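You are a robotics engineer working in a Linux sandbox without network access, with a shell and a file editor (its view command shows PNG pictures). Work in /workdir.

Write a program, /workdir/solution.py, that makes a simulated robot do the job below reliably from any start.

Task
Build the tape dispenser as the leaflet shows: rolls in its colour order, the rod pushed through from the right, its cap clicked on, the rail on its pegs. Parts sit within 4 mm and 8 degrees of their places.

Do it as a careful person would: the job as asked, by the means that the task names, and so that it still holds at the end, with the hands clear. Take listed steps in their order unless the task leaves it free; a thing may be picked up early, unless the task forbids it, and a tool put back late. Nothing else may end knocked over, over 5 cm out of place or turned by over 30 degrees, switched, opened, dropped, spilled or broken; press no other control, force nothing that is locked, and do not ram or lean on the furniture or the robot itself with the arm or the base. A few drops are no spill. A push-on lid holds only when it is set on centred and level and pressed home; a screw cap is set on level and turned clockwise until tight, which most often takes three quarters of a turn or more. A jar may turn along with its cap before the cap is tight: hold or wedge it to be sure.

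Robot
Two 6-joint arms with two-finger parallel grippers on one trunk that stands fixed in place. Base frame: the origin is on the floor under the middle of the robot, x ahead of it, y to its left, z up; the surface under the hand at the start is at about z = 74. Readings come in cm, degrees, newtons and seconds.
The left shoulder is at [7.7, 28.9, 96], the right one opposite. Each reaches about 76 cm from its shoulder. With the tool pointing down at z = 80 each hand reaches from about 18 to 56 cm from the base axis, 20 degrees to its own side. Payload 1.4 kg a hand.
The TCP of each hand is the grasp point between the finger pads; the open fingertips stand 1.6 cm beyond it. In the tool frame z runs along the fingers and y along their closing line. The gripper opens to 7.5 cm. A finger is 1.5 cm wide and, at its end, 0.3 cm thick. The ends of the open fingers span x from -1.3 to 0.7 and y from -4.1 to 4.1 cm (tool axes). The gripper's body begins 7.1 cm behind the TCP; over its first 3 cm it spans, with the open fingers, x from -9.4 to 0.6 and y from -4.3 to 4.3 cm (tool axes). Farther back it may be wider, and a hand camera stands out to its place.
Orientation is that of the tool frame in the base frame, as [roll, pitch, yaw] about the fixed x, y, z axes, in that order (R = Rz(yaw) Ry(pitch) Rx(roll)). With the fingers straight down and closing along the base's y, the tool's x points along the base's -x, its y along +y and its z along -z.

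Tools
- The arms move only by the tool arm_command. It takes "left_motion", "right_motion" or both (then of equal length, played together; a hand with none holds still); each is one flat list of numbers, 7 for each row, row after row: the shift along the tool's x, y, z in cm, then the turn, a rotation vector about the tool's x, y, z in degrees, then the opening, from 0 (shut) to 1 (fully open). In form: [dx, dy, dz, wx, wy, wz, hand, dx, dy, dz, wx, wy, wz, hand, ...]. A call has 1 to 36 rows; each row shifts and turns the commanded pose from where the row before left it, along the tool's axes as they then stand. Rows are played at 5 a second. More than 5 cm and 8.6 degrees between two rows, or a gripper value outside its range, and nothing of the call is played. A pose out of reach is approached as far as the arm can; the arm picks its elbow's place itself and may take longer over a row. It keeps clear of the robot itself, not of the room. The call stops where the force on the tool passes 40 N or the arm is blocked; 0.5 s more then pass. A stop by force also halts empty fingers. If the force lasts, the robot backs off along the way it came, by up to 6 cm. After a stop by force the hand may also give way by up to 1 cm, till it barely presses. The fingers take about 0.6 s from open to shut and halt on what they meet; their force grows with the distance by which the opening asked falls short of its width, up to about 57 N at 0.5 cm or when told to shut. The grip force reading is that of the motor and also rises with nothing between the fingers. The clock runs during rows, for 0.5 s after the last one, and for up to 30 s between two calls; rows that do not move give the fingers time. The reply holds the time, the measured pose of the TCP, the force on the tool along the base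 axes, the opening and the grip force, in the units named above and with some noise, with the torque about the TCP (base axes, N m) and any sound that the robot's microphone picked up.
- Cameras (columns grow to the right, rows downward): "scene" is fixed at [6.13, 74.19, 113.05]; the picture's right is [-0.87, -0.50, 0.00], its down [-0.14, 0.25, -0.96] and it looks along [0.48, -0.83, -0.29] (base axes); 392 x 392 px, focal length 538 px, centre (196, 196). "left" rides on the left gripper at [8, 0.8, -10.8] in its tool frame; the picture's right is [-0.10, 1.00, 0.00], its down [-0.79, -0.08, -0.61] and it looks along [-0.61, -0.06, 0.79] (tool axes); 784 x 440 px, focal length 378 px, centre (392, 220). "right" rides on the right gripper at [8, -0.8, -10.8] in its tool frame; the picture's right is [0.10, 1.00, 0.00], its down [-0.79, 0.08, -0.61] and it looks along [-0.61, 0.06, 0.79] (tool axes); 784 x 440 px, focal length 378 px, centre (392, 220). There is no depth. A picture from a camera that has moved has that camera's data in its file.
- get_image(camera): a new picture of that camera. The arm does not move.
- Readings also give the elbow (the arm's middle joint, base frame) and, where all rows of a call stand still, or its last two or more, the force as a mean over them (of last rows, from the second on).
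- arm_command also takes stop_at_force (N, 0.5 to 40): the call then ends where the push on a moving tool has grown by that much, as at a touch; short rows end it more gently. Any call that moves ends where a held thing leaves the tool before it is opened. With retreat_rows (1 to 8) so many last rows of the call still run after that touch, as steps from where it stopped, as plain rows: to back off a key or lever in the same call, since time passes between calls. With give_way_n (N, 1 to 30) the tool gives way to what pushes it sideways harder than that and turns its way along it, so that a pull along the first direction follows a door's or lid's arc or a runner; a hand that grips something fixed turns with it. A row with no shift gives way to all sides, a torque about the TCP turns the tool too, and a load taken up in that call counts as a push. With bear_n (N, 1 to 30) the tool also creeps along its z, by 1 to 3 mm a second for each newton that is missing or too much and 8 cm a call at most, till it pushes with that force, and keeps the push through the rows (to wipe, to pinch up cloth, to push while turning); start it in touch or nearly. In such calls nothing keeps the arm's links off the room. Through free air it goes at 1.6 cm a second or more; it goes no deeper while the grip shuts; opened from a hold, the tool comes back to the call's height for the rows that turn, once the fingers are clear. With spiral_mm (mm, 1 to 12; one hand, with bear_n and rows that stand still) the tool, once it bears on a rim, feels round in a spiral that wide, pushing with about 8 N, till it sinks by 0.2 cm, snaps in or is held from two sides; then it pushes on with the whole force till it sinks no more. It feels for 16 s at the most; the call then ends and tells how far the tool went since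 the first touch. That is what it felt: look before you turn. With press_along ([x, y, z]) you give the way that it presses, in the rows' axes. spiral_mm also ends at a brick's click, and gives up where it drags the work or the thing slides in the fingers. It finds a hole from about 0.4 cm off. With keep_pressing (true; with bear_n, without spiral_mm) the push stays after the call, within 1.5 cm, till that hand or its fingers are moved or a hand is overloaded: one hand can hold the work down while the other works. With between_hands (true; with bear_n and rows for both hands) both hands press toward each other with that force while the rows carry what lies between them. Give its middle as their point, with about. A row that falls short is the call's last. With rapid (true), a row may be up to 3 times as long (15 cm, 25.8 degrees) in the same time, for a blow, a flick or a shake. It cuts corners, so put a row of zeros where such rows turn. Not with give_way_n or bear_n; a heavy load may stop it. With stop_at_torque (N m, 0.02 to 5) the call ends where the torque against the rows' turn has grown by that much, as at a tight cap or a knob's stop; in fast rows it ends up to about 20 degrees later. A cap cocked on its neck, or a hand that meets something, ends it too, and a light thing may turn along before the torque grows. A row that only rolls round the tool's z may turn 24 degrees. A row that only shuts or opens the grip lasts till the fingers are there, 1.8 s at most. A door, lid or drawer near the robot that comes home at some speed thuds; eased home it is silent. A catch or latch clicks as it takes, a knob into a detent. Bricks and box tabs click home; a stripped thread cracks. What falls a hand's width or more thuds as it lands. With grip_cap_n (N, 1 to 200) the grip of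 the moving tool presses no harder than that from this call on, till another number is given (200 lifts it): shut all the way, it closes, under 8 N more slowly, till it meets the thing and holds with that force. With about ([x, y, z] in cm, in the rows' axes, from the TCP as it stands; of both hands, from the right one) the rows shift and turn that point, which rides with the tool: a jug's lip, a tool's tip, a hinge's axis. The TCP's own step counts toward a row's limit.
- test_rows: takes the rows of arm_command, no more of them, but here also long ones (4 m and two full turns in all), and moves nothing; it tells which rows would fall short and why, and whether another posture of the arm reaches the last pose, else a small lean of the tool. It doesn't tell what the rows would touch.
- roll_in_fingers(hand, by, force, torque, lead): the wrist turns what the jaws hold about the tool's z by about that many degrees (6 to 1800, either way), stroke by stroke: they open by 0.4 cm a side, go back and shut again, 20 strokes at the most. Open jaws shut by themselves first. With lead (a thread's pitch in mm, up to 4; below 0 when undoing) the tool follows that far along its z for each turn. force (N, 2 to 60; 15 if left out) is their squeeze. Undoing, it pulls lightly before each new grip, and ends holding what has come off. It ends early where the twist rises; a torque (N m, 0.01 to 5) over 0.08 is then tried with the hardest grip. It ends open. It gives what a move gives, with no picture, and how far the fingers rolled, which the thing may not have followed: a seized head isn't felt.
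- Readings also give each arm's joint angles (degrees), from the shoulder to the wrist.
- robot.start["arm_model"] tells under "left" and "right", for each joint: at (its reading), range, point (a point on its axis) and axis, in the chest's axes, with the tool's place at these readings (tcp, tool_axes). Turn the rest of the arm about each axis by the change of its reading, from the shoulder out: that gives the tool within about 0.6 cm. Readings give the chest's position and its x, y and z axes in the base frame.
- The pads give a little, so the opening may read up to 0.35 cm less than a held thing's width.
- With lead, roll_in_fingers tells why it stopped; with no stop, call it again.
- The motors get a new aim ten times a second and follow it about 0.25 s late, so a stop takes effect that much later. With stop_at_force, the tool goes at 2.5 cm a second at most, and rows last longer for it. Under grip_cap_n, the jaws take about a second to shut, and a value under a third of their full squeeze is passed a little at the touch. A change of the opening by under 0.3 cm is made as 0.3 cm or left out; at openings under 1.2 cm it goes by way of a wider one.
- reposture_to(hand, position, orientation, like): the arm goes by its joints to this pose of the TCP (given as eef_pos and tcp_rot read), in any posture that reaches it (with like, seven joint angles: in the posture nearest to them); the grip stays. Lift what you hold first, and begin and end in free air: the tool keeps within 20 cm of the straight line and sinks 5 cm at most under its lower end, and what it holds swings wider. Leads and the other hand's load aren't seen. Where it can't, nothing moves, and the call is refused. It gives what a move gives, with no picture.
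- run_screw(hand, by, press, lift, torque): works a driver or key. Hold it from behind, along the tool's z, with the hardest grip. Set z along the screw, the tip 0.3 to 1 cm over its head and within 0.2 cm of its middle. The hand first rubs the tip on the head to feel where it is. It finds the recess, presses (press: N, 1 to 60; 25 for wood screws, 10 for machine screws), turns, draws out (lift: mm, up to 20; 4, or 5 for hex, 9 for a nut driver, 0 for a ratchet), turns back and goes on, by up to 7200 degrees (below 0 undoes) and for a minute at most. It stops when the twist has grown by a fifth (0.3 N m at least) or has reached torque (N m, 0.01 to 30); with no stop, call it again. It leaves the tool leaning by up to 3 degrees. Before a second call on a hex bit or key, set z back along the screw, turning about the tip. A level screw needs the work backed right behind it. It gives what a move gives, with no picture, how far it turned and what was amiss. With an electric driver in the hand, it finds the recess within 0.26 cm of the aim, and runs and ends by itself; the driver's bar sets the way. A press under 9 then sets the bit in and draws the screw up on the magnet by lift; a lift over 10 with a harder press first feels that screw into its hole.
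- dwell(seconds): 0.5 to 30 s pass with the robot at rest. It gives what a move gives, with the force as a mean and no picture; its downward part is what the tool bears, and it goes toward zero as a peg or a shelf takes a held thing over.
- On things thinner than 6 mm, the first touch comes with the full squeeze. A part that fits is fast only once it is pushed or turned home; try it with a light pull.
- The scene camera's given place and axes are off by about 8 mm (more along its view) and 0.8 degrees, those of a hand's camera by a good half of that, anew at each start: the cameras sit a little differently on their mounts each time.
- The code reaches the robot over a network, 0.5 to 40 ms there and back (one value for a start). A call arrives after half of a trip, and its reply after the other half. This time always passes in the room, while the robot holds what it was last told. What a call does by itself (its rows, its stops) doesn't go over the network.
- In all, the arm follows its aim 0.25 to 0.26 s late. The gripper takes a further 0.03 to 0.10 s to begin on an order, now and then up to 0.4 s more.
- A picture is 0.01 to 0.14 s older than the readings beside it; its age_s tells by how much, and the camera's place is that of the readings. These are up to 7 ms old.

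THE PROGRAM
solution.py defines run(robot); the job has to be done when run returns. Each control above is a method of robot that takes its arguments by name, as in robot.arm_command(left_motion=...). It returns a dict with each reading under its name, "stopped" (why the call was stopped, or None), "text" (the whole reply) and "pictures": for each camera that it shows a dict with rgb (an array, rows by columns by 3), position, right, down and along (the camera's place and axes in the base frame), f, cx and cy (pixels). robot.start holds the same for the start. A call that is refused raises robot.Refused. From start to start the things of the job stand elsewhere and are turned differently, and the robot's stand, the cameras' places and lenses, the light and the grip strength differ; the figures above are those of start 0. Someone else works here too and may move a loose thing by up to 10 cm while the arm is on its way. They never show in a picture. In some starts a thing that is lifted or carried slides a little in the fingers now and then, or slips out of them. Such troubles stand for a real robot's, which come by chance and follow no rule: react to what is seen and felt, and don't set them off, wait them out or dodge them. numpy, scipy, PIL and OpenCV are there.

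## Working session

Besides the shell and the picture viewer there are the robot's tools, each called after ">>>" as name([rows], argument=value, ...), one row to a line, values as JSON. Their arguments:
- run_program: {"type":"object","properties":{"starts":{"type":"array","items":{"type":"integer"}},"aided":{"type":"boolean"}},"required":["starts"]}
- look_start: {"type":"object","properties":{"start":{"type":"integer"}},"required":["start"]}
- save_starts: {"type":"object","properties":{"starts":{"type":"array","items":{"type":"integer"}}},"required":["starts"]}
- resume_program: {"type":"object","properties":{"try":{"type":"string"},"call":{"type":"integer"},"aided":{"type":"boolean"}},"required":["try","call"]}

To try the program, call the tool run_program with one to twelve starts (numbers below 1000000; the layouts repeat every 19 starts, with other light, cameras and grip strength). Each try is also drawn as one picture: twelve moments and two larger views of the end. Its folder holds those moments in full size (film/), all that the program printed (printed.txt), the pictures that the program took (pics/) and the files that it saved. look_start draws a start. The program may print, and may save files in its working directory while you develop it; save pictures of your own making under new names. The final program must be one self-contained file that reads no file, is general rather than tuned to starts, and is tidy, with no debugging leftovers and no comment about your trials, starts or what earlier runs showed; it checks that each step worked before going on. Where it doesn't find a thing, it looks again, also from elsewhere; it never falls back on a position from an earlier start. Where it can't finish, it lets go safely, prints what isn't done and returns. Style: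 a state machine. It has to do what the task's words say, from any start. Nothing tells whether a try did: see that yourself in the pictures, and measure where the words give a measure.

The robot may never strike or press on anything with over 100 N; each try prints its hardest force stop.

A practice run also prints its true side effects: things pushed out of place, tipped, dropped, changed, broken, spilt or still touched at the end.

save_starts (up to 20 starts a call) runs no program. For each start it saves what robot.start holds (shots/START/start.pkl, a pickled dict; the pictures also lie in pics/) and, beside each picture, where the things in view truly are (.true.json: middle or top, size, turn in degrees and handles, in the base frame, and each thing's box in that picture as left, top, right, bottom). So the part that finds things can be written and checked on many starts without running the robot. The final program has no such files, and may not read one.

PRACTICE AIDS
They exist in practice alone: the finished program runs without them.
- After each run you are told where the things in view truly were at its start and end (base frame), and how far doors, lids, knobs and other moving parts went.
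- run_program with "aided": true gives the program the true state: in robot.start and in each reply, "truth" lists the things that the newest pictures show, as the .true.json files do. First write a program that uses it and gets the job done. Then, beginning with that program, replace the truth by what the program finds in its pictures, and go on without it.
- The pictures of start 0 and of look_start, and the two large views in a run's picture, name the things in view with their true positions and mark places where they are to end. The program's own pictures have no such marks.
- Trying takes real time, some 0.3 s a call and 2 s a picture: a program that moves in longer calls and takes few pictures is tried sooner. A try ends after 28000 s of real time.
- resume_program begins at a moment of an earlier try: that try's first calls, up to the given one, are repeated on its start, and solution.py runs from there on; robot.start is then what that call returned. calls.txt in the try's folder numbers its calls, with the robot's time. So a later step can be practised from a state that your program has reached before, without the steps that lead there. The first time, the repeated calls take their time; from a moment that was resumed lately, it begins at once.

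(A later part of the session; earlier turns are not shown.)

```bash
cd /workdir && cat src/c_view.py src/d_fit.py src/e_parts.py
```

```text
# ---------------------------------------------------------------- pictures

GRID = 2.0
BOARD = np.array([17.0, 43.0])
MAT_COLOUR = np.array([101.0, 120.0, 158.0])


def sample(image, uv):
    """Bilinear samples at pixel coordinates; zero outside the picture."""
    points = (uv.reshape(-1, 2) - 0.5).clip(-9999, 9999).astype(np.float32)
    padded = np.zeros((-(-max(len(points), 1) // 1000) * 1000, 2), np.float32)
    padded[:len(points)] = points
    out = cv2.remap(image, padded.reshape(-1, 1000, 2), None, cv2.INTER_LINEAR, borderValue=0)
    return out.reshape((-1,) + image.shape[2:])[:len(points)].reshape(uv.shape[:-1] + image.shape[2:])


def ramp(value, low, high):
    return np.clip((value - low) / (high - low), 0, 1)


def square(size):
    return np.ones((size, size), np.uint8)


class View:
    """One picture of a hand camera, with the camera's pose and the fingers in front of it."""

    def __init__(self, picture):
        self.raw = np.asarray(picture["rgb"])[..., :3].astype(np.float32)
        self.f, self.centre = picture["f"], np.array([picture["cx"], picture["cy"]])
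        self.size = np.array(self.raw.shape[1::-1])
        self.given = frame(square_up(np.array([picture[k] for k in ("right", "down", "along")]).T), picture["position"])
        self.pose, self.fixed, self.fingers, self.tool = None, False, [], None
        self.rgb = self.balanced()
        smooth = np.log(cv2.GaussianBlur(self.rgb, (0, 0), 1.0) + 8)
        self.warm = smooth[..., 0] - smooth[..., 2]
        self.tint = smooth[..., 0] + smooth[..., 2] - 2 * smooth[..., 1]
        self.hue, self.chroma = np.degrees(np.arctan2(self.tint, self.warm)), np.hypot(self.tint, self.warm)
        self.light = smooth[..., 1] - np.log(MAT_COLOUR[1] + 8)
        self.maps = {}

    def stand(self, tool, mount, width):
        """Sets the pose of the hand that took the picture."""
        self.tool, self.pose = tool, tool @ mount
        self.fingers = finger_solids(tool, width) + [(PALM, tool)]

    def balanced(self):
        """The picture scaled so that the mat has about its standard colour."""
        small = cv2.GaussianBlur(self.raw, (0, 0), 2)[::4, ::4] + 4
        r, g, b = cv2.split(small)
        mat = (b > 1.33 * r) & (b > 1.15 * g) & (g > r) & (g < 1.4 * r) & (b > 80)
        if mat.sum() < 300:
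            return self.raw
        gain = (MAT_COLOUR + 4) / np.median(small[mat], axis=0)
        return self.raw * (gain[1] * (gain / gain[1]) ** 0.6).astype(np.float32)

    def map(self, colour):
        """How much each pixel looks like that material, from 0 to 1."""
        if colour not in self.maps:
            self.maps[colour] = COLOURS[colour](self).astype(np.float32)
        return self.maps[colour]

    def hued(self, low, high, chroma):
        half = (high - low) / 2
        return (1 - ramp(np.abs(wrap(self.hue - low - half)), half - 3, half + 3)) * ramp(self.chroma, 0.8 * chroma, 1.2 * chroma)

    def rays(self, uv):
        return np.c_[(uv - self.centre) / self.f, np.ones(len(uv))]

    def project(self, points, pose=None):
        local = apply(inverse(self.pose if pose is None else pose), points)
        return self.centre + self.f * local[..., :2] / np.maximum(local[..., 2:], 0.5)

    def inside(self, uv, border=2):
        return ((uv > border) & (uv < self.size - border)).all(-1)

    def onto(self, uv, z, pose=None):
        """Where the sight lines of these pixels meet the level z."""
        pose = self.pose if pose is None else pose
        rays = self.rays(uv) @ pose[:3, :3].T
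        return pose[:3, 3] + rays * ((z - pose[2, 3]) / np.minimum(rays[:, 2], -1e-3))[:, None]

    def clear(self):
        """The pixels that the hands do not cover."""
        if "clear" not in self.maps:
            mask = np.ones(self.raw.shape[:2], np.uint8)
            for solid, T in self.fingers:
                points = apply(T, solid.points)
                if apply(inverse(self.pose), points)[:, 2].max() > 2:
                    cv2.fillConvexPoly(mask, cv2.convexHull(self.project(points).clip(-9999, 9999).astype(np.int32)), 0)
            self.maps["clear"] = cv2.erode(mask, square(11)).astype(np.float32)
        return self.maps["clear"]

    def hidden(self, points, others=(), margin=0.12, fingers=True):
        """Which points lie behind the fingers or behind one of the (solid, pose) pairs."""
        eye, out = self.pose[:3, 3], np.zeros(len(points), bool)
        rays = points - eye
        rays = rays / np.linalg.norm(rays, axis=1, keepdims=True)
        for solid, T in itertools.chain(self.fingers if fingers else (), others):
            middle = apply(T, solid.centre) - eye
            close = middle @ middle - np.maximum(rays @ middle, 0) ** 2 < (solid.radius + 3 * abs(margin)) ** 2
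            if close.any():
                back = inverse(T)
                out[close] |= solid.blocks(apply(back, eye), apply(back, points[close]), margin)
        return out


def band(value, low, high, soft):
    return ramp(value, low - soft, low + soft) * (1 - ramp(value, high - soft, high + soft))


COLOURS = {
    "mat": lambda v: v.hued(143, 179, 0.24) * (1 - ramp(v.chroma, 0.6, 0.7)) * ramp(v.light, -1.3, -1.0),
    "white": lambda v: band(v.warm, -0.17, 0.24, 0.05) * band(v.tint, -0.17, 0.14, 0.04) * ramp(v.light, -0.6, -0.3),
    "steel": lambda v: band(v.warm, -0.2, 0.4, 0.05) * band(v.tint, -0.17, 0.14, 0.04) * ramp(v.light, -0.6, -0.3),
    "wood": lambda v: np.maximum(v.hued(-22, 20, 0.25), v.hued(-50, 20, 0.13) * ramp(v.raw[..., 0], 240, 250)),
    "glare": lambda v: ramp(v.light, 0.3, 0.5) * (1 - ramp(v.chroma, 0.15, 0.3)),
    "dark": lambda v: band(v.warm, -0.33, 0.33, 0.05) * (1 - ramp(v.light, 0.0, 0.25)),
    "red": lambda v: v.hued(26, 56, 0.42),
    "pink": lambda v: v.hued(56, 93, 0.17),
    "purple": lambda v: v.hued(95, 136, 0.24),
    "blue": lambda v: np.maximum(v.hued(180, 228, 0.2), v.hued(162, 200, 0.62)),
    "green": lambda v: v.hued(234, 292, 0.22),
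    "yellow": lambda v: v.hued(298, 338, 0.2),
}


def grid_points(view):
    """Sub-pixel points on the mat's thin bright lines, with the lines' normals."""
    mat = cv2.morphologyEx((view.map("mat") > 0.5).astype(np.uint8), cv2.MORPH_CLOSE, square(3))
    mat = cv2.erode(mat, square(7), borderValue=0) > 0
    if mat.sum() < 2000:
        return np.zeros((0, 2)), np.zeros((0, 2))
    grey = cv2.GaussianBlur(np.log(view.raw[..., :2].sum(2) + 30), (0, 0), 1.1)
    gx, gy = (cv2.Sobel(grey, cv2.CV_32F, i, 1 - i) / 8 for i in (1, 0))
    xx, xy, yy = (cv2.Sobel(grey, cv2.CV_32F, i, 2 - i) / 4 for i in (2, 1, 0))
    angle = np.arctan2(cv2.GaussianBlur(2 * gx * gy, (0, 0), 3), cv2.GaussianBlur(gx * gx - gy * gy, (0, 0), 3)) / 2
    nx, ny = np.cos(angle), np.sin(angle)
    crest = -(xx * nx * nx + 2 * xy * nx * ny + yy * ny * ny)
    offset = (gx * nx + gy * ny) / np.maximum(crest, 1e-6)
    on = mat & (crest > max(2.6 * np.median(np.abs((xx - yy)[mat])), 0.002)) & (np.abs(offset) < 0.6)
    rows, columns = np.nonzero(on)
    normals = np.c_[nx[on], ny[on]]
    return np.c_[columns, rows] + 0.5 + normals * offset[on][:, None], normals


def grid_fix(view, guess):
    """The camera's pose from the grid, true up to whole cells; None if the grid is not clear."""
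    uv, normals = grid_points(view)
    if len(uv) < 200:
        return None
    R, t, rays = guess[:3, :3], guess[:3, 3], view.rays(uv)
    planes = np.cross(rays, np.c_[-normals[:, 1], normals[:, 0], np.zeros(len(uv))])
    planes /= np.linalg.norm(planes, axis=1, keepdims=True)
    for scale in (0.2, 0.15, 0.1, 0.07, 0.05):
        turned = planes @ R.T
        along = np.abs(turned[:, :2]).argmin(1)
        error, J = turned[np.arange(len(uv)), along], np.cross(turned, EYE[along])[:, 2]
        weighted = J / (1 + (error / scale) ** 2) ** 2
        R = turn(-Z * (weighted @ error) / (weighted @ J + 0.3)) @ R
    keep = (np.abs(error) < 0.17) & (rays @ R[2] < -0.3 * np.linalg.norm(rays, axis=1))
    rays, across = rays[keep], 1 - along[keep]
    if min((across == 0).sum(), (across == 1).sum()) < 50:
        return None
    index = np.arange(len(rays))
    few = np.concatenate([index[across == k][::max(1, (across == k).sum() // 350)] for k in (0, 1)])
    heights = t[2] + np.arange(-2.5, 2.51, 0.1)

    def regularity(rotation):
        d = rays[few] @ rotation.T
        waves = np.exp(-2j * np.pi / GRID * heights[:, None] * d[np.arange(len(few)), across[few]] / d[:, 2])
        sums = np.array([waves[:, across[few] == k].mean(1) for k in (0, 1)])
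        i = np.abs(sums).sum(0).argmax()
        return np.abs(sums[:, i]).sum(), rotation, heights[i], -np.angle(sums[:, i]) * GRID / 2 / np.pi

    def most_regular(rotations):
        return max(map(regularity, rotations), key=lambda result: result[0])

    for tilts in ((0,), np.arange(-4, 5) * 0.026):
        best = most_regular(turn([a, b, 0]) @ R for a in tilts for b in tilts)
        for step in (0.02, 0.01, 0.005):
            for _ in range(4):
                tried = most_regular(turn(s * step * a) @ best[1] for a in EYE for s in (1, -1))
                if tried[0] <= best[0]:
                    break
                best = tried
        if best[0] > 1.7:
            break
    _, R, height, phase = best
    t = np.r_[phase + GRID * np.round((t[:2] - phase) / GRID), height]
    for scale in (5, 4, 3, 2, 1.5, 1, 0.7, 0.5, 0.5):
        d = rays @ R.T
        on_line = t - d * (t[2] / d[:, 2])[:, None]
        on_line[index, across] = np.round(on_line[index, across] / GRID) * GRID
        direction = EYE[1 - across]
        planes = np.cross(on_line - t, direction)
        pixels = view.f / np.linalg.norm((planes @ R)[:, :2], axis=1)
        error = (planes * d).sum(1) * pixels
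        J = np.c_[-np.cross(direction, d), np.cross(d, planes)] * pixels[:, None]
        weighted = J.T / (1 + (error / scale) ** 2) ** 2
        information = weighted @ J + np.diag([1, 1, 1, 100, 100, 100])
        step = -np.linalg.solve(information, weighted @ error)
        t, R = t + step[:3], turn(step[3:]) @ R
    good = np.abs(error) < 1
    clear = min(good[across == k].mean() for k in (0, 1)) > 0.6
    if not clear or np.sqrt(np.diag(np.linalg.inv(information))[:3].max()) > 0.1:
        return None
    return frame(R, t)


def edge_cells(view, pose):
    """By how many cells the pose is off along x and along y, where a rim of the board shows it."""
    mat = cv2.morphologyEx(view.map("mat"), cv2.MORPH_CLOSE, square(3)) * view.clear()
    table = ramp(view.warm, -0.1, 0.1) * view.clear()
    _, labels, stats, _ = cv2.connectedComponentsWithStats((cv2.erode(mat, square(7)) > 0.5).astype(np.uint8))
    u, v = np.meshgrid(np.arange(4, view.size[0], 8), np.arange(4, view.size[1], 8))
    solid = (labels[v, u] > 0) & (stats[labels[v, u], 4] > 2500)
    ground = view.onto(np.c_[u[solid], v[solid]], 0, pose)
    ground = ground[np.linalg.norm(ground - pose[:3, 3], axis=1) < 3 * pose[2, 3]]
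    cells = [None, None]
    for k in (0, 1) if len(ground) > 50 else ():
        best = 8.0
        run = np.arange(ground[:, 1 - k].min(), ground[:, 1 - k].max(), 0.5)
        for sign in (1, -1):
            outer = np.sort(sign * ground[:, k])[-4]
            for rim in 1 + GRID * (np.floor((outer - 1) / GRID) + np.arange(3)):
                points = np.zeros((3, len(run), 3))
                points[..., 1 - k], points[..., k] = run, sign * (rim + np.array([[-0.45], [0.45], [1.5]]))
                uv = view.project(points, pose)
                length = 0.5 * (sample(mat, uv[0]) * (1 - sample(mat, uv[1])) * sample(table, uv[2]) > 0.5).sum()
                if length > best:
                    best, cells[k] = length, int(round(sign * (BOARD[k] - rim) / GRID))
    return cells


# ---------------------------------------------------------------- fitting outlines

def along_path(points, spacing):
    """Evenly spaced points of a polyline, with its direction at each."""
    points = np.asarray(points, float)
    steps = np.diff(points, axis=0)
    lengths = np.maximum(np.linalg.norm(steps, axis=1), 1e-9)
    ends = np.cumsum(lengths)
    count = max(int(ends[-1] / spacing), 1)
    at = (np.arange(count) + 0.5) * ends[-1] / count
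    i = np.searchsorted(ends, at)
    directions = steps[i] / lengths[i, None]
    return points[i + 1] - directions * (ends[i] - at)[:, None], directions


def closed(points):
    return np.vstack([points, points[:1]])


class Shape:
    """A rigid part: convex bodies, and borders of its faces that show as edges.

    A border is a polyline and its face's normal; the face lies to the left of it. The colour
    is one for all, or one for each outlined body.
    """

    def __init__(self, colour, bodies, outlined=(), borders=(), spacing=0.3):
        self.colours, self.spacing = (colour,) if isinstance(colour, str) else colour, spacing
        self.solids = [Solid(points) for points in bodies]
        self.outlined = [self.solids[i] for i in outlined]
        self.points = np.vstack([solid.points for solid in self.solids])
        self.borders = np.zeros((0, 4, 3))
        for path, normal in borders:
            points, directions = along_path(path, spacing)
            normals = np.tile(np.asarray(normal, float), (len(points), 1))
            self.borders = np.vstack([self.borders, np.stack([points, directions, np.cross(normals, directions), normals], 1)])

    def at(self, pose):
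        return [(solid, pose) for solid in self.solids]

    def edges(self, view, pose, others):
        """Visible edge points in the part's frame, their outward picture normals, and their body (-1 on borders)."""
        eye = apply(inverse(pose), view.pose[:3, 3])
        sight = eye - self.borders[:, 0]
        facing = (sight * self.borders[:, 3]).sum(1) > 0.15 * np.linalg.norm(sight, axis=1)
        rows = [self.borders[facing, :3]]
        for solid in self.outlined:
            hull = cv2.convexHull(view.project(apply(pose, solid.points)).astype(np.float32), returnPoints=False).ravel()
            points, directions = along_path(closed(solid.points[hull]), self.spacing)
            rows.append(np.stack([points, directions, solid.centre - points], 1))
        points, directions, inward = np.vstack(rows).transpose(1, 0, 2)
        body = np.repeat(np.arange(len(rows)) - 1, [len(row) for row in rows])
        uv, ahead, within = (view.project(apply(pose, points + 0.01 * d)) for d in (0, directions, inward))
        normals = (ahead - uv)[:, ::-1] * [1, -1]
        normals /= np.maximum(np.linalg.norm(normals, axis=1, keepdims=True), 1e-9)
        normals *= -np.sign(((within - uv) * normals).sum(1, keepdims=True))
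        keep = view.inside(uv, 6) & (apply(inverse(view.pose) @ pose, points)[:, 2] > 2)
        if "steel" in self.colours:   # its underside mirrors the mat
            keep &= (body != self.colours.index("steel")) | (points * (1, 0, 1) @ pose[2, :3] > -0.2)
        if keep.any():
            world = apply(pose, points[keep])
            keep[keep] = ~view.hidden(world, others) & ~view.hidden(world, self.at(pose), -0.03, fingers=False)
        return points[keep], normals[keep], body[keep]


def edge_candidates(view, colours, uv, normals, body, reach):
    """Offsets along the normals at which the picture has an edge of that material, and their scores."""
    t = np.arange(-reach - 4, reach + 5)
    line = uv[:, None] + t[:, None] * normals[:, None]
    beside = 1.2 * normals[:, None, ::-1] * [1, -1]
    rgb = sum(sample(view.rgb, line + k * beside) for k in (-1, 0, 1)) / 3
    material = np.choose(body.clip(0, len(colours) - 1)[:, None], [sample(view.map(c), line) for c in colours])
    material = np.maximum(material, 0.25 * sample(view.map("glare"), line))

    def moved(values, *offsets):
        return sum(values[:, 4 + k:len(t) - 4 + k] for k in offsets) / len(offsets)

    slope = np.zeros(rgb.shape[:2])
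    slope[:, 1:-1] = np.linalg.norm(rgb[:, 2:] - rgb[:, :-2], axis=2)
    before, here, after = (moved(slope, k) for k in (-1, 0, 1))
    step = np.linalg.norm(moved(rgb, 2, 3) - moved(rgb, -2, -3), axis=2)
    contrast = np.minimum(2 * here, step) / (moved(rgb, 0).mean(2) + 40)
    score = contrast ** 2 / (contrast ** 2 + 0.2 ** 2) * (0.15 + 0.85 * moved(material, -3, -4))
    score *= 1 - 0.5 * (body >= 0)[:, None] * moved(material, 3, 4)
    score *= (here >= before) & (here > after) & view.inside(line[:, 4:-4], 5)
    return t[4:-4] + 0.5 * (after - before) / np.maximum(2 * here - before - after, 1e-6).clip(np.abs(after - before)), score


class Fit:
    """The pose at which a shape's edges match the pictures best, near an expected pose.

    The spread holds the expected error along (cm) and about (degrees) the shape's own axes through the pivot.
    """

    def __init__(self, shape, expected, spread, views, others=(), pivot=(0, 0, 0)):
        self.shape, self.views, self.others, self.pivot = shape, views, others, np.array(pivot, float)
        self.scale = np.r_[spread[:3], np.radians(spread[3:])]
        self.pose, self.state = expected, np.zeros(6)
        self.support, self.count, self.error = 0.0, 0, np.asarray(spread, float)
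        if self.measure(None):
            self.guess()
            self.refine((3, 2))
        if self.measure(6):
            self.refine((2, 1.3, 1))
        if self.measure(4):
            self.refine((1, 0.8, 0.8))
            self.judge()

    def measure(self, reach):
        found = []
        for view in self.views:
            points, normals, body = self.shape.edges(view, self.pose, self.others)
            if len(points):
                T = inverse(view.pose) @ self.pose
                local = apply(T, points)
                pull = np.c_[normals, -(normals * local[:, :2]).sum(1) / local[:, 2]] * view.f / local[:, 2:] @ T[:3, :3]
                J = np.c_[pull, np.cross(points - self.pivot, pull)] * self.scale
                found.append((view, view.project(apply(self.pose, points)), normals, body, J))
        if sum(len(f[1]) for f in found) < 8:
            return False
        self.J, self.step = np.vstack([f[4] for f in found]), np.zeros(6)
        self.reach = reach or int(np.clip(2.5 * np.percentile(np.linalg.norm(self.J, axis=1), 80), 6, 45))
        candidates = [edge_candidates(f[0], self.shape.colours, *f[1:4], self.reach) for f in found]
        self.offsets, self.scores = (np.vstack(c) for c in zip(*candidates))
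        return True

    def guess(self):
        """Random search over the whole spread, narrowing round the best matches."""
        random, few = np.random.default_rng(0), slice(None, None, 1 + len(self.J) // 250)
        J, scores, rows = self.J[few], self.scores[few], np.arange(len(self.J[few]))
        best, width = np.zeros((1, 6)), 1.2
        for blur in (self.reach / 7, self.reach / 12, self.reach / 20, 0):
            blur = max(blur, 1.2)
            shifts = np.arange(-int(2.5 * blur), int(2.5 * blur) + 1)
            padded = np.pad(scores, ((0, 0), (len(shifts), len(shifts))))
            profile = np.max([np.roll(padded, k, 1) * np.exp(-0.5 * (k / blur) ** 2) for k in shifts], axis=0)
            tried = np.vstack([best, best[random.integers(len(best), size=1500)] + width * random.normal(size=(1500, 6))])
            tried *= self.scale > 0
            columns = np.rint(tried @ J.T + self.reach + len(shifts)).astype(int).clip(0, profile.shape[1] - 1)
            merit = profile[rows, columns].mean(1) - 0.006 * (tried ** 2).sum(1)
            best, width = tried[np.argsort(-merit)[:12]], width / 2.5
        self.step = best[0]

    def matches(self, width):
        misses = self.offsets - (self.J @ self.step)[:, None]
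        value = self.scores * np.exp(-0.5 * (misses / width) ** 2)
        rows, best = np.arange(len(value)), value.argmax(1)
        return self.offsets[rows, best], value[rows, best]

    def refine(self, widths):
        for width in widths:
            targets, weights = self.matches(width)
            weighted = self.J.T * weights * 0.5
            self.information = weighted @ self.J + np.eye(6)
            self.step = np.linalg.solve(self.information, weighted @ targets - self.state)
        move = self.step * self.scale
        self.pose = self.pose @ frame(turn(move[3:]), move[:3] + self.pivot) @ shift(*-self.pivot)
        self.state = self.state + self.step

    def judge(self):
        self.count, self.support = len(self.J), float((self.matches(1.2)[1] > 0.2).mean())
        error = np.sqrt(np.diag(np.linalg.inv(self.information))) * self.scale
        self.error = np.r_[error[:3], np.degrees(error[3:])]


# ---------------------------------------------------------------- the hand and the parts

OPEN = 7.5
FINGER_BACK = [(0.57, 0.3, 1.45), (0.57, 0.36, 0.92), (0.57, 0.6, -0.18), (0.57, 0.73, -0.88), (0.57, 0.95, -1.58),
               (0.57, 1.4, -2.58), (0.57, 1.8, -3.58), (0.57, 2.2, -4.58), (0.57, 2.42, -5.08)]
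FINGER_BLADE = [(-0.68, 0.03, 1.5), (-1.08, 0.05, 1.12), (-1.53, 0.06, 0.59), (-2.18, 0.08, -0.03),
                (-2.73, 0.11, -0.73), (-3.38, 0.15, -1.38), (-4.08, 0.2, -2.23)]
FINGER = [[(x, y, z) for z, far, thick in levels for x, y in ((0.6, 0), (0.6, thick), (far, 0), (far, 0.3))]
          for levels in ([(1.6, -0.55, 0.3), (-1.2, -3.3, 0.8)], [(-1.2, -3.3, 0.8), (-5.2, -7.0, 2.5), (-7.1, -9.4, 2.6)])]
FINGER_SOLIDS = {side: [Solid(np.array(points) * [1, side, 1]) for points in FINGER] for side in (1, -1)}
PALM = Solid(box((-9.4, 0.65), (-5.6, 5.6), (-10.5, -6.5)))
WRIST = Solid(apply(shift(x=-4.4) @ spin(X, 90), drum(3.8, -22, -10, 8)))
FOREARM = Solid(box((-26, 4), (-4, 4), (-5, 5)))
CAMERA = Solid(np.vstack([box((7.0, 10.2), (-2, 2), (-13.4, -10)), box((-2,), (-1, 1), (-13.4, -11.5))]))


def finger_solids(tool, width):
    return [(solid, tool @ shift(y=side * width / 2)) for side in (1, -1) for solid in FINGER_SOLIDS[side]]


def hand_solids(tool, width):
    return finger_solids(tool, width) + [(PALM, tool), (WRIST, tool), (CAMERA, tool)]


def finger_outline(width):
    borders = []
    for side in (1, -1):
        back, blade = (np.array(path) * [1, side, 1] + side * width / 2 * Y for path in (FINGER_BACK, FINGER_BLADE))
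        borders += [(back[::-side], X), (blade[::side], -side * Y)]
    return Shape("dark", [PALM.points - 9 * Z], borders=borders, spacing=0.15)


def rectangle(x, y, z):
    return closed(np.array([(-x, -y, z), (x, -y, z), (x, y, z), (-x, y, z)], float))


def bores(radius, half, sides=(1, -1)):
    return [(closed(ring(radius, side * half)[::side]), side * Y) for side in sides]


# Every part's frame has y along the rod and z up, as the part sits in the finished dispenser.
DECK, PITCH, AXIS_X, AXIS_Z, PEG_X, PEG_Y = 2.6, 3.42, 1.2, 5.12, -3.6, 7.5
TOP, ROLL_Z = AXIS_Z + 3.7, 5.02
SLOTS = PITCH * (2.5 - np.arange(6))
CRADLES = PITCH * (2 - np.arange(5))
LEAN, HINGE = (0.12, 0.04, 0.1, 4, 0.5, 0.5), (0, 0, -3.1)   # how a divider can stand in its slot


def base_shape():
    wings = [[(AXIS_X + side * x, y + d, DECK + z) for x, z in ((0.9, 0), (2.25, 1.25), (2.47, 1.0), (1.5, 0))
              for d in (-1.25, 1.25)] for y in CRADLES for side in (1, -1)]
    pegs = [box((PEG_X - 0.3, PEG_X + 0.3), (y - 0.3, y + 0.3), (DECK, 4.1)) for y in (PEG_Y, -PEG_Y)]
    borders = [(rectangle(4.8, 10.0, DECK - 0.02), Z), ([(-1.75, -8.7, DECK), (-1.75, 8.7, DECK)], Z)]
    borders += [([(AXIS_X - 0.8 * side, y + 0.35 * side, DECK), (AXIS_X + 0.8 * side, y + 0.35 * side, DECK)], Z)
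                for y in SLOTS for side in (1, -1)]
    return Shape("white", [box((-4.8, 4.8), (-10, 10), (0, DECK))] + wings + pegs, borders=borders)


def divider_shape():
    corner = 1.4 * np.array([(np.cos(a), np.sin(a)) for a in np.radians(np.arange(0, 91, 18))]) + (1.4, 2.3)
    body = [(side * x, y, z) for x, z in [*corner, (2.8, -3.7)] for side in (1, -1) for y in (-0.25, 0.25)]
    return Shape("wood", [body], outlined=[0], borders=bores(0.6, 0.25), spacing=0.15)


def roll_shape(colour):
    return Shape(colour, [drum(2.2, -1.25, 1.25, 32)], outlined=[0], borders=bores(1.67, 1.25), spacing=0.2)


BASE, DIVIDER = base_shape(), divider_shape()
CAP = Shape("red", [drum(1.2, -1.1, 1.1)], outlined=[0], borders=bores(0.5, 1.1, [-1, -1]), spacing=0.1)
RAIL = Shape("wood", [box((-0.7, 0.7), (-9, 9), (-1.3, 1.3)), box((-0.15, 0.15), (-8.8, 8.8), (1.3, 1.7))], outlined=[0])
ROD = Shape(("red", "steel"), [drum(1.2, -10.7, -8.7), np.vstack([drum(0.5, -8.7, 10.1), ring(0.25, 10.7)])],
            outlined=[0, 1], spacing=0.2)
ROLL_COLOURS = ("pink", "yellow", "green", "blue", "purple")

# The ways in which each part can rest: its pose over the mat, the turns to try, and the error of such a guess.
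HALF_TURN, FULL_TURN = np.arange(0, 180, 5), np.arange(0, 360, 5)
BASE_RESTS = [(shift(), HALF_TURN, (0.7, 0.7, 0, 0, 0, 4))]
DIVIDER_RESTS = [(shift(z=3.7), (0,), (0.8, 0.4, 0.03, 0.5, 0, 2)),
                 (shift(z=3.7), HALF_TURN[::3], (0.5, 0.4, 0.03, 1, 0, 6)),
                 (shift(z=0.25) @ spin(X, 90), FULL_TURN[::3], (0.4, 0.03, 0.4, 1, 8, 1))]
ROLL_RESTS = [(shift(z=2.4), (0,), (0.8, 0.4, 0.08, 0, 0, 3)),
              (shift(z=2.3), HALF_TURN[::3], (0.5, 0.4, 0.1, 0, 0, 9)),
              (shift(z=1.25) @ spin(X, 90), (0,), (0.4, 0.05, 0.4, 1, 0, 1))]
CAP_RESTS = [(shift(z=1.3), FULL_TURN[:18:3], (0.4, 0.4, 0.1, 0, 0, 12)),
             (shift(z=1.1) @ spin(X, 90), (0,), (0.4, 0.03, 0.4, 0, 0, 0))]
ROD_RESTS = [(shift(z=1.4), FULL_TURN, (0.5, 0.7, 0.02, 0.1, 0, 3)),
             (shift(z=0.87) @ spin(X, -2.1), FULL_TURN, (0.5, 0.7, 0.1, 1, 0, 3))]
RAIL_RESTS = [(shift(z=1.3), HALF_TURN, (0.5, 0.7, 0, 0, 0, 3)),
              (shift(z=0.7) @ spin(Y, 90), FULL_TURN, (0, 0.7, 0.5, 3, 0, 0))]


class Part:
    """A part and what is known of it: its pose on the board and, once built in, its seat on the base.

    Twins are the turns that leave it the same; guises those that leave its outline the same.
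    """

    def __init__(self, name, shape, rests, twins=(), guises=(), rack=None):
        self.name, self.shape, self.rests, self.rack = name, shape, rests, rack
        self.twins, self.guises = [shift(), *twins], [shift(), *guises]
        self.pose, self.spread, self.seat, self.place, self.round = None, None, None, None, False
```

```bash
cd /workdir && cat src/f_arm.py src/g_find.py src/h_scene.py
```

```text
# ---------------------------------------------------------------- one arm

FRICTION = np.array([0.23, 0.65, 0.56, 0.35, 0.43, 0.45])   # degrees by which each joint trails its aim
PLAY = 0.15
BOARD_GUESS = (36.0, 0.0, 74.8)


def tool_axes(yaw=0.0, pitch=0.0, roll=0.0):
    """Fingers down with the camera on the near side, then leaned forward, sideways and turned."""
    return spin(Z, yaw) @ spin(X, roll) @ spin(Y, 180 - pitch)


def eased(count):
    return (1 - np.cos(np.pi * np.arange(1, count + 1) / count)) / 2


class Lag:
    """By how many degrees each joint trails its aim: a bias from loads, and friction against its motion."""

    SCATTER = np.array([0.05] * 3 + [0.0027] * 3)   # of the tool, from one stop to the next

    def __init__(self):
        self.bias, self.friction = np.zeros(6), FRICTION.copy()
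        self.cov = np.diag(np.repeat([0.5, 0.12], 6)) ** 2

    def at(self, lead):
        return self.bias + self.friction * lead

    def lead(self, lag):
        return np.clip((lag - self.bias) / self.friction, -1, 1)

    def doubt(self, bias, friction=0.0):
        self.cov = self.cov + np.diag(np.repeat([bias, friction], 6)) ** 2

    def learn(self, lead, lag, jacobian):
        """Takes in the lag of the joints that were sliding when a move ended."""
        spread = np.linalg.pinv(jacobian) * self.SCATTER
        scatter, sliding = spread @ spread.T, np.abs(lead) == 1
        self.cov[:6, :6] += 0.2 * scatter
        H = np.c_[np.eye(6), np.diag(lead)][sliding]
        gain = self.cov @ H.T @ np.linalg.inv(H @ self.cov @ H.T + (scatter + 0.002 * np.eye(6))[sliding][:, sliding])
        step = gain @ (lag - self.at(lead))[sliding]
        self.bias, self.friction = self.bias + step[:6], np.clip(self.friction + step[6:], 0.3 * FRICTION, 2.5 * FRICTION)
        self.cov = self.cov - gain @ H @ self.cov


def send(paths, **options):
    """Plays joint aims and openings on one arm or both; tells why the motion was cut short, if it was."""
    arms = list(paths)
    for first in range(0, len(paths[arms[0]]), 36):
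        motions = {arm.hand + "_motion": arm.rows(paths[arm][first:first + 36]) for arm in arms}
        reply = arms[0].robot.arm_command(**motions, **options)
        for arm in arms:
            arm.read(reply)
        for arm in arms: TRACE.append(dict(hand=arm.hand, aims=np.array([p[0] for p in paths[arm][first:first + 36]]), q=arm.q, bias=np.c_[arm.lag.bias, arm.lag.friction], f=reply[arm.hand + "_wrist_force"], t=reply[arm.hand + "_ft_torque"], load=arm.load and arm.load.name, time=reply["time"], text=reply["text"], J=arm.kin.jacobian(arm.q)))  #dev
        if reply["stopped"] or "short" in reply["text"]:
            note("STOP", reply["stopped"], reply["text"][:200])  #dev
            for arm in arms:
                arm.resync()
            return reply["stopped"] or "fell short"
    return None


class Arm:
    """A hand with its camera. Poses are the true ones, in the board's frame."""

    def __init__(self, robot, hand):
        self.robot, self.hand, self.side = robot, hand, 1 if hand == "left" else -1
        self.kin = Kinematics(robot.start, hand)
        self.cal = Calibration(self.kin, BOARD_GUESS)
        self.q, self.slack, self.mount, self.lag = None, np.zeros(6), None, Lag()
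        self.load, self.hold, self.grasp = None, None, None
        self.read(robot.start)
        self.aim, self.opening = self.q, min(self.width, OPEN)

    def read(self, reply):
        roll, pitch, yaw = reply[self.hand + "_tcp_rot"]
        self.reading = shift(*reply[self.hand + "_eef_pos"]) @ spin(Z, yaw) @ spin(Y, pitch) @ spin(X, roll)
        rounded, q = np.array(reply[self.hand + "_joint angles"])[JOINTS], self.kin.inverse(self.reading)
        q = rounded if q is None or np.abs(q - rounded).max() > 3 else q
        if self.q is not None:
            self.slack = np.clip(self.slack + (q - self.q) / PLAY, -1, 1)
        self.q, self.reply = q, reply
        self.width, self.squeeze = reply[self.hand + "_gripper_width"], reply[self.hand + "_grip_force"]

    def resync(self):
        self.aim = self.q + self.lag.at(0)
        self.lag.doubt(0.5)

    @property
    def pose(self):
        return self.cal.pose(self.q, self.slack)

    def joints(self, pose):
        """Motor angles for a pose, or None if it is not well within reach."""
        q = self.cal.joints(pose)
        if q is None or q[2] < 18 or (q < self.kin.limits[:, 0] + 3).any() or (q > self.kin.limits[:, 1] - 3).any():
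            return None
        return q

    def strain(self, q):
        """How awkward a posture is: 0 when easy, about 1 near a limit."""
        room = np.minimum(q - self.kin.limits[:, 0], self.kin.limits[:, 1] - q)
        return (np.maximum(1 - room / 20, 0) ** 2).sum() + max((55 - q[2]) / 37, 0) ** 2

    def solids(self, q=None, width=None):
        """The hand and the forearm."""
        q = self.q if q is None else q
        tool, points, axes = self.kin.chain(q)
        along = unit(points[3] - points[2])
        forearm = inverse(tool) @ frame(np.array([along, axes[2], cross(along, axes[2])]).T, points[3])
        pose = self.cal.pose(q, self.slack)
        return hand_solids(pose, self.width if width is None else width) + [(FOREARM, pose @ forearm)]

    def rows(self, path):
        numbers = []
        for aim, opening in path:
            step = inverse(self.kin.forward(self.aim)) @ self.kin.forward(aim)
            numbers += [*step[:3, 3], *np.degrees(rotvec(step[:3, :3])), min(max(opening / OPEN, 0), 1)]
            self.aim, self.opening = aim, opening
        return [float(n) for n in numbers]

    def play(self, aims, opening=None, **options):
        opening = self.opening if opening is None else opening
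        return send({self: [(aim, opening) for aim in aims]}, **options)

    def led(self, path):
        """Aims that run ahead of a joint path by as much as each joint trails, and the joints' last directions."""
        lead, aims = self.lag.lead(self.aim - self.q), []
        for before, q in zip([self.q, *path], path):
            lead = np.clip(lead + (q - before) / 0.08, -1, 1)
            aims.append(q + self.lag.at(lead))
        return aims, lead

    def follow(self, path, opening=None, free=True, **options):
        """Moves along a joint path and comes to rest. A move in free air teaches the lag."""
        start, (aims, lead) = self.q, self.led(path)
        stopped = self.play(aims + aims[-1:], opening, **options)
        way = np.abs(self.q - start).max()
        self.lag.doubt(min(0.01 + 0.015 * way, 0.4), min(0.005 + 0.003 * way, 0.06))
        if free and not stopped:
            driven = ((path[-1] - np.array([start, *path])) * lead).max(0) > 0.7
            self.lag.learn(lead * driven, self.aim - self.q, self.kin.jacobian(self.q))
        return stopped

    def swing(self, *goals, opening=None, speed=16.0):
        """Moves every joint evenly to its goal, from one posture to the next."""
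        path = []
        for start, goal in zip((self.q, *goals), goals):
            poses = [self.kin.forward(start + s * (goal - start)) for s in np.linspace(0, 1, 7)]
            far, angle = 6 * np.max([apart(a, b) for a, b in zip(poses, poses[1:])], axis=0)
            path += [start + s * (goal - start) for s in eased(int(np.pi / 2 * max(far * 5 / speed, angle / 7)) + 2)]
        return self.follow(path, opening)

    def through(self, poses):
        """The joint path through poses, of which the first is about the present one."""
        path = [self.cal.joints(pose, self.slack) for pose in poses]
        if any(q is None for q in path):
            raise Trouble("a move is out of reach")
        return [q + (self.q - path[0]) * s for q, s in zip(path, np.linspace(1, 0, len(path)))][1:]

    def line(self, goal, speed=4.0, opening=None, **options):
        return self.follow(self.through([self.pose, *between(self.pose, goal, speed)]), opening, **options)

    def reach(self, goal, tolerance):
        """Goes straight to a pose in free air, again if a load makes the hand fall short of it."""
        for _ in range(4):
            if apart(self.pose, goal)[0] > tolerance:
                self.line(goal)

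    def arrive(self, goal, way=-1.5 * Z):
        """Comes to a pose along a way, with a run-up for every joint: only that makes the stop repeatable."""
        start, end = (self.cal.joints(pose) for pose in (shift(*-way) @ goal, goal))
        if start is None or end is None:
            raise Trouble("a move is out of reach")
        side = np.where(end - start > -0.2, 1, -1)
        run, end = side * np.maximum(np.abs(end - start), 1.0), self.cal.joints(goal, side)
        back = end - run - self.q
        path = [self.q + s * back for s in eased(int(np.abs(back).max() / 2) + 2)]
        return self.follow(path + [end - s * run for s in np.linspace(1, 0, 5)])

    def grip(self, opening, force=200):
        self.play([self.aim], opening, grip_cap_n=force)

    def picture(self):
        view = View(self.robot.get_image(camera=self.hand)["pictures"][self.hand])
        if self.mount is None:
            self.find_mount(view)
        return view

    def find_mount(self, view):
        """Where the camera truly sits on the hand, from the outline of the open fingers."""
        view.pose = inverse(self.reading) @ view.given
        fit = Fit(finger_outline(self.width), np.eye(4), [0.45] * 3 + [0.4] * 3, [view])
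        if fit.support > 0.8:
            self.mount = inverse(fit.pose) @ view.pose

    def look(self, free=True):
        """A picture with the camera's true pose. In free air it also teaches the calibration."""
        view, back = self.picture(), inverse(self.mount)
        view.stand(self.pose, self.mount, self.width)
        fix = grid_fix(view, view.pose)
        if fix is not None:
            fix = self.whole_cells(view, fix)
        if fix is not None:
            view.stand(fix @ back, self.mount, self.width)
            view.fixed = True
            if free:
                self.cal.learn(self.q, self.slack, view.tool)
            self.cal.pin(self.q, self.slack, view.tool)
        return view

    def whole_cells(self, view, fix):
        """Settles which grid cells are in view, by the calibration and by the board's rims."""
        cells = [None, None]
        for _ in range(2 if self.cal.anchor is not None else 0):
            steps = [range(-2, 3) if cell is None else [cell] for cell in cells]
            options = [shift(GRID * i, GRID * j) @ fix for i, j in itertools.product(*steps)]
            misfit = self.cal.misfit(self.q, self.slack, [T @ inverse(self.mount) for T in options])
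            best, second = np.sort([*misfit, np.inf])[:2]
            if best < 60 and second > 2 * best + 10:
                return options[misfit.argmin()]
            cells = edge_cells(view, fix)
        cells = edge_cells(view, fix)
        return None if None in cells else shift(GRID * cells[0], GRID * cells[1]) @ fix


# ---------------------------------------------------------------- finding things

CELL = 0.5


def occupancy(views, points, colour):
    """For each point: it has that colour in the pictures that see it, and none shows the mat behind it."""
    total, count, empty = np.zeros((3, len(points)), np.float32)
    for view in views:
        uv = view.project(points)
        seen = sample(view.clear(), uv) * ((points - view.pose[:3, 3]) @ view.pose[:3, 2] > 3)
        total += seen * sample(view.map(colour), uv)
        empty = np.maximum(empty, seen * sample(view.map("mat"), uv))
        count += seen
    return total / np.maximum(count, 1) * (1 - empty)


def template(shape, rest):
    """Weighted probes (point, colour, weight) inside and round a shape that lies in a resting pose."""
    probes = []
    for solid, colour in zip(shape.solids, shape.colours):
        points = apply(rest, solid.points)
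        low, high = points.min(0), points.max(0)
        xs, ys, zs = (np.linspace(a, b, 2 * int(np.clip((b - a) / 0.7, 1, max(2, min((b - a) / 1.5, 7)))) + 1)[1::2] for a, b in zip(low, high))
        inside = box(xs, ys, zs)
        inside[:, :2] += (inside[:, :2] - (low + high)[:2] / 2) * 0.1
        zs = zs[len(zs) // 2:]
        around = np.vstack([box((low[0] - 1, high[0] + 1), ys, zs), box(xs, (low[1] - 1, high[1] + 1), zs)])
        probes += [(p, colour, 1 / len(inside)) for p in inside] + [(p, colour, -0.8 / len(around)) for p in around]
    return probes


def candidates(views, shape, rest, yaws, count, taken):
    """The likeliest poses of a shape that rests somewhere on the board, best first."""
    xs, ys = (np.arange(-half + CELL, half, CELL) for half in BOARD)
    plane, layers, pad = box(xs, ys, (0,)), {}, 30
    probes = template(shape, rest)
    for point, colour, _ in probes:
        key = colour, round(point[2] / CELL)
        if key not in layers:
            layers[key] = np.pad(occupancy(views, plane + key[1] * CELL * Z, colour).reshape(len(xs), len(ys)), pad)
    scores = np.zeros((len(yaws), len(xs), len(ys)), np.float32)
    for score, yaw in zip(scores, yaws):
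        cells = np.rint(apply(spin(Z, yaw), [p for p, _, _ in probes]) / CELL).astype(int)
        for (i, j, k), (_, colour, weight) in zip(cells + [pad, pad, 0], probes):
            score += weight / len(shape.colours) * layers[colour, k][i:i + len(xs), j:j + len(ys)]
    best, found = scores.max(0), []
    for solid, pose in taken:
        corners = (apply(pose, solid.points)[:, 1::-1] - (ys[0], xs[0])) / CELL
        cv2.fillConvexPoly(best, cv2.convexHull(np.rint(corners).astype(np.int32)), 0)
    while len(found) < count and best.max() > 0.15:
        i, j = np.unravel_index(best.argmax(), best.shape)
        found.append(flat(xs[i], ys[j], yaws[scores[:, i, j].argmax()]) @ rest)
        best[max(i - 3, 0):i + 4, max(j - 3, 0):j + 4] = 0
    return found


def leaflet_orders(view):
    """The colour orders, left to right, of the rows of five rolls that the leaflet shows in a picture."""
    u, v = np.meshgrid(np.arange(view.size[0]), np.arange(view.size[1]))
    ground = view.onto(np.c_[u.ravel(), v.ravel()], 0).reshape(*u.shape, 3)
    paper = cv2.blur(view.map("white"), (61, 61)) > 0.25
    region = (ground[..., 0] > BOARD[0] + 3) & paper & (view.clear() > 0)
    patches = []
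    for colour in ROLL_COLOURS:
        mask = cv2.morphologyEx(((view.map(colour) > 0.5) & region).astype(np.uint8), cv2.MORPH_CLOSE, square(3))
        _, _, stats, centres = cv2.connectedComponentsWithStats(cv2.morphologyEx(mask, cv2.MORPH_OPEN, square(3)))
        patches.append([centres[i + 1] for i in np.argsort(-stats[1:, 4])[:5] if stats[i + 1, 4] > 25])
    orders = []
    for row in map(np.array, itertools.product(*patches)):
        if np.ptp(row, axis=0).max() < 160:
            rays = view.rays(row) @ view.pose[:3, :3].T
            order = np.argsort(-np.arctan2(rays[:, 1], rays[:, 0]))
            steps = np.diff(row[order], axis=0)
            if np.linalg.norm(steps - steps.mean(0), axis=1).max() < 0.4 * np.linalg.norm(steps.mean(0)):
                orders.append(tuple(ROLL_COLOURS[i] for i in order))
    return orders


# ---------------------------------------------------------------- the scene

LEAFLET = Solid([(x + 0.25 * z, y, z) for x in (19.5, 32) for y in (-32, 30) for z in (-1, 29)])
BESIDE = [Solid(box((-17, 32), (side * 47, side * 75), (-1, 6))) for side in (1, -1)]
TRUNK = [Solid(box((-20, 13), (-45, 45), (60, 89))), Solid(box((-20, 10), (-45, 45), (89, 105)))]


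def lowest(bodies):
    return min(apply(T, solid.points)[:, 2].min() for solid, T in bodies)


def highest(bodies):
    return max(apply(T, solid.points)[:, 2].max() for solid, T in bodies)


class Scene:
    """Both arms and what is known of the things round them."""

    def __init__(self, robot):
        self.left, self.right = self.arms = Arm(robot, "left"), Arm(robot, "right")
        self.racks = []
        self.base = Part("base", BASE, BASE_RESTS, guises=[spin(Z, 180)])
        self.rolls = [Part(colour + " roll", roll_shape(colour), ROLL_RESTS, [spin(Z, 180)], rack=(2.4, 2.8, 1.3))
                      for colour in ROLL_COLOURS]
        self.rod = Part("rod", ROD, ROD_RESTS, rack=(1.0, 8.0, 1.4))
        self.cap = Part("cap", CAP, CAP_RESTS, guises=[spin(Z, a) for a in (90, 180, 270)], rack=(1.3, 1.3, 0.7))
        self.dividers = [Part("divider", DIVIDER, DIVIDER_RESTS, [spin(Z, 180)], rack=(3.2, 0.9, 1.1)) for _ in SLOTS]
        self.rail = Part("rail", RAIL, RAIL_RESTS, [spin(Z, 180)])
        for part in (*self.rolls, self.rod, self.cap):
            part.round = True
        self.parts = [self.base, *self.rolls, self.rod, self.cap, *self.dividers, self.rail]

    def other(self, arm):
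        return self.right if arm is self.left else self.left

    def bodies(self, without=(), racks=True):
        """The solids of all parts whose place is known, and of the racks."""
        return [body for part in self.parts if part.pose is not None and part not in without
                for body in part.shape.at(part.pose)] + self.racks * racks

    def room(self, arm, q, width=None, load=None, alone=False, enough=2.0):
        """The clearance of an arm in a posture, with its load or with a given (part, hold)."""
        part, hold = load or (arm.load, arm.hold)
        *hand, forearm = arm.solids(q, width)
        hand += part.shape.at(arm.cal.pose(q, arm.slack) @ hold) if part else []
        fixed = [(solid, np.eye(4)) for solid in (LEAFLET, *BESIDE)]
        least = clearance(hand + [forearm], self.bodies([part]) + fixed, min(lowest(hand), enough))
        if not alone:
            least = clearance(hand + [forearm], self.other(arm).solids(), least + 2) - 2
        return clearance(hand, [(solid, arm.cal.robot) for solid in TRUNK], least + 1.5) - 1.5

    def height(self, arm, q):
        """How far the fingers or their load are over the mat."""
        tool = arm.cal.pose(q, arm.slack)
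        return lowest(finger_solids(tool, arm.width) + (arm.load.shape.at(tool @ arm.hold) if arm.load else []))

    def passable(self, arm, route, width):
        """Whether the swings from posture to posture keep clear, and high except near their two ends."""
        ends = [(arm.kin.forward(q)[:3, 3], self.room(arm, q, width), self.height(arm, q)) for q in (route[0], route[-1])]
        for a, b in zip(route, route[1:]):
            far, angle = apart(arm.kin.forward(a), arm.kin.forward(b))
            for s in np.linspace(0, 1, int(far / 1.5 + angle / 6) + 3)[1:]:
                q, need, high = a + s * (b - a), 1.5, 9.5
                for tip, room, height in ends:
                    away = arm.kin.forward(q)[:3, 3] - tip
                    need = min(need, room - 0.25 + 0.15 * np.linalg.norm(away))
                    high = min(high, height - 2.5 + np.linalg.norm(away[:2]))
                if self.height(arm, q) < high or self.room(arm, q, width, enough=need + 0.1) < need:
                    return False
        return True

    def nearest(self, arm, pose):
        """A posture in free air at this pose, or as near to it as the arm reaches."""
        easy = apply(arm.cal.robot, (31, 26 * arm.side, 93))
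        for s in np.linspace(0, 1, 11):
            q = arm.joints(frame(pose[:3, :3], pose[:3, 3] + s * (easy - pose[:3, 3])))
            if q is not None and self.room(arm, q) > 1.5:
                return q
        return None

    def travel(self, arm, goal, opening=None):
        """Swings an arm to a posture, over whatever is in the way."""
        if goal is None:
            raise Trouble("a pose is out of reach")
        width = max(arm.width, opening or 0)
        here, there = arm.pose, arm.cal.pose(goal, arm.slack)
        routes = [[]]
        for height in (10.5, 14, 18):
            up, over = (self.nearest(arm, shift(z=max(height - self.height(arm, q), 0)) @ T)
                        for q, T in ((arm.q, here), (goal, there)))
            routes += [[up], [over], [up, over]]
        routes += [[up, self.nearest(arm, self.parked(arm)), over]]
        for route in routes:
            if all(q is not None for q in route) and self.passable(arm, [arm.q, *route, goal], width):
                stopped = arm.swing(*route, goal, opening=opening)
                if stopped:
                    raise Trouble("the %s arm was stopped on its way: %s" % (arm.hand, stopped))
                return
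        raise Trouble("the %s arm has no clear way" % arm.hand)

    def parked(self, arm):
        return arm.cal.robot @ shift(27, 36 * arm.side, 96) @ tool_axes(-30 * arm.side)

    def park(self, arm):
        q = self.nearest(arm, self.parked(arm))
        if q is None or np.abs(q - arm.q).max() > 5:
            self.travel(arm, q)

    def spot(self, x, y, yaw=0.0):
        """A pose on the mat, given by its place before the robot."""
        return flat(*apply(self.left.cal.robot, (x, y, 0))[:2], yaw)

    def look(self, arm, free=True):
        view = arm.look(free)
        view.fingers += self.other(arm).solids()
        KEEP.append(dict(jpg=cv2.imencode('.png', view.raw.astype(np.uint8))[1], f=view.f, pose=view.pose, fixed=view.fixed, tool=view.tool, width=arm.width, hand=arm.hand, parts=[p.pose for p in self.parts]))  #dev
        note('look', len(KEEP) - 1, arm.hand, view.fixed, arm.cal.rest[:3], arm.reply['time'])  #dev
        return view

    def fit(self, part, expected, spread, views, pivot=(0, 0, 0)):
        spread = np.array(spread) * [1, 1, 1, 1, not part.round, 1]
        return Fit(part.shape, expected, spread, views, self.bodies([part]), pivot)

    def set_base(self, pose):
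        self.base.pose = pose
        for part in self.parts:
            if part.seat is not None:
                part.pose = pose @ part.seat

    def best_guise(self, part, guess, spread, views):
        return max((self.fit(part, guess @ guise, spread, views) for guise in part.guises),
                   key=lambda fit: (fit.support - 0.6) * fit.count if fit.support > 0.6 else fit.support - 0.6)

    def search(self, views):
        """Finds in these pictures the parts whose place is not known; each find explains what it hides."""
        fresh = []
        for threshold in (0.75, 0.62, 0.55, 0.5):
            for shape in dict.fromkeys(part.shape for part in self.parts if part.pose is None):
                fresh += self.search_shape(shape, views, threshold)
        for part in fresh:
            part.pose = self.fit(part, part.pose, np.array(part.spread) / 2, views).pose

    def search_shape(self, shape, views, threshold):
        missing = [part for part in self.parts if part.shape is shape and part.pose is None]
        found, finds, part = [], [], missing[0]
        for unusual, (rest, yaws, spread) in enumerate(part.rests):
            for guess in candidates(views, shape, rest, yaws, (2 if unusual else 3) * len(missing) + 1, self.bodies(racks=False)):
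                fit = self.best_guise(part, guess, spread, views)
                found += [(fit.support - 0.08 * bool(unusual), fit.pose, spread)] * (fit.count > 50)
        for support, pose, spread in sorted(found, key=lambda item: -item[0]):
            if missing and support > threshold and clearance(shape.at(pose), self.bodies(racks=False), 0) > -0.2:
                finds.append(missing.pop())
                finds[-1].pose, finds[-1].spread = pose, spread
                note("found", part.name, pose[:3, 3], round(yaw_of(pose), 1), support, threshold)  #dev
        return finds
```

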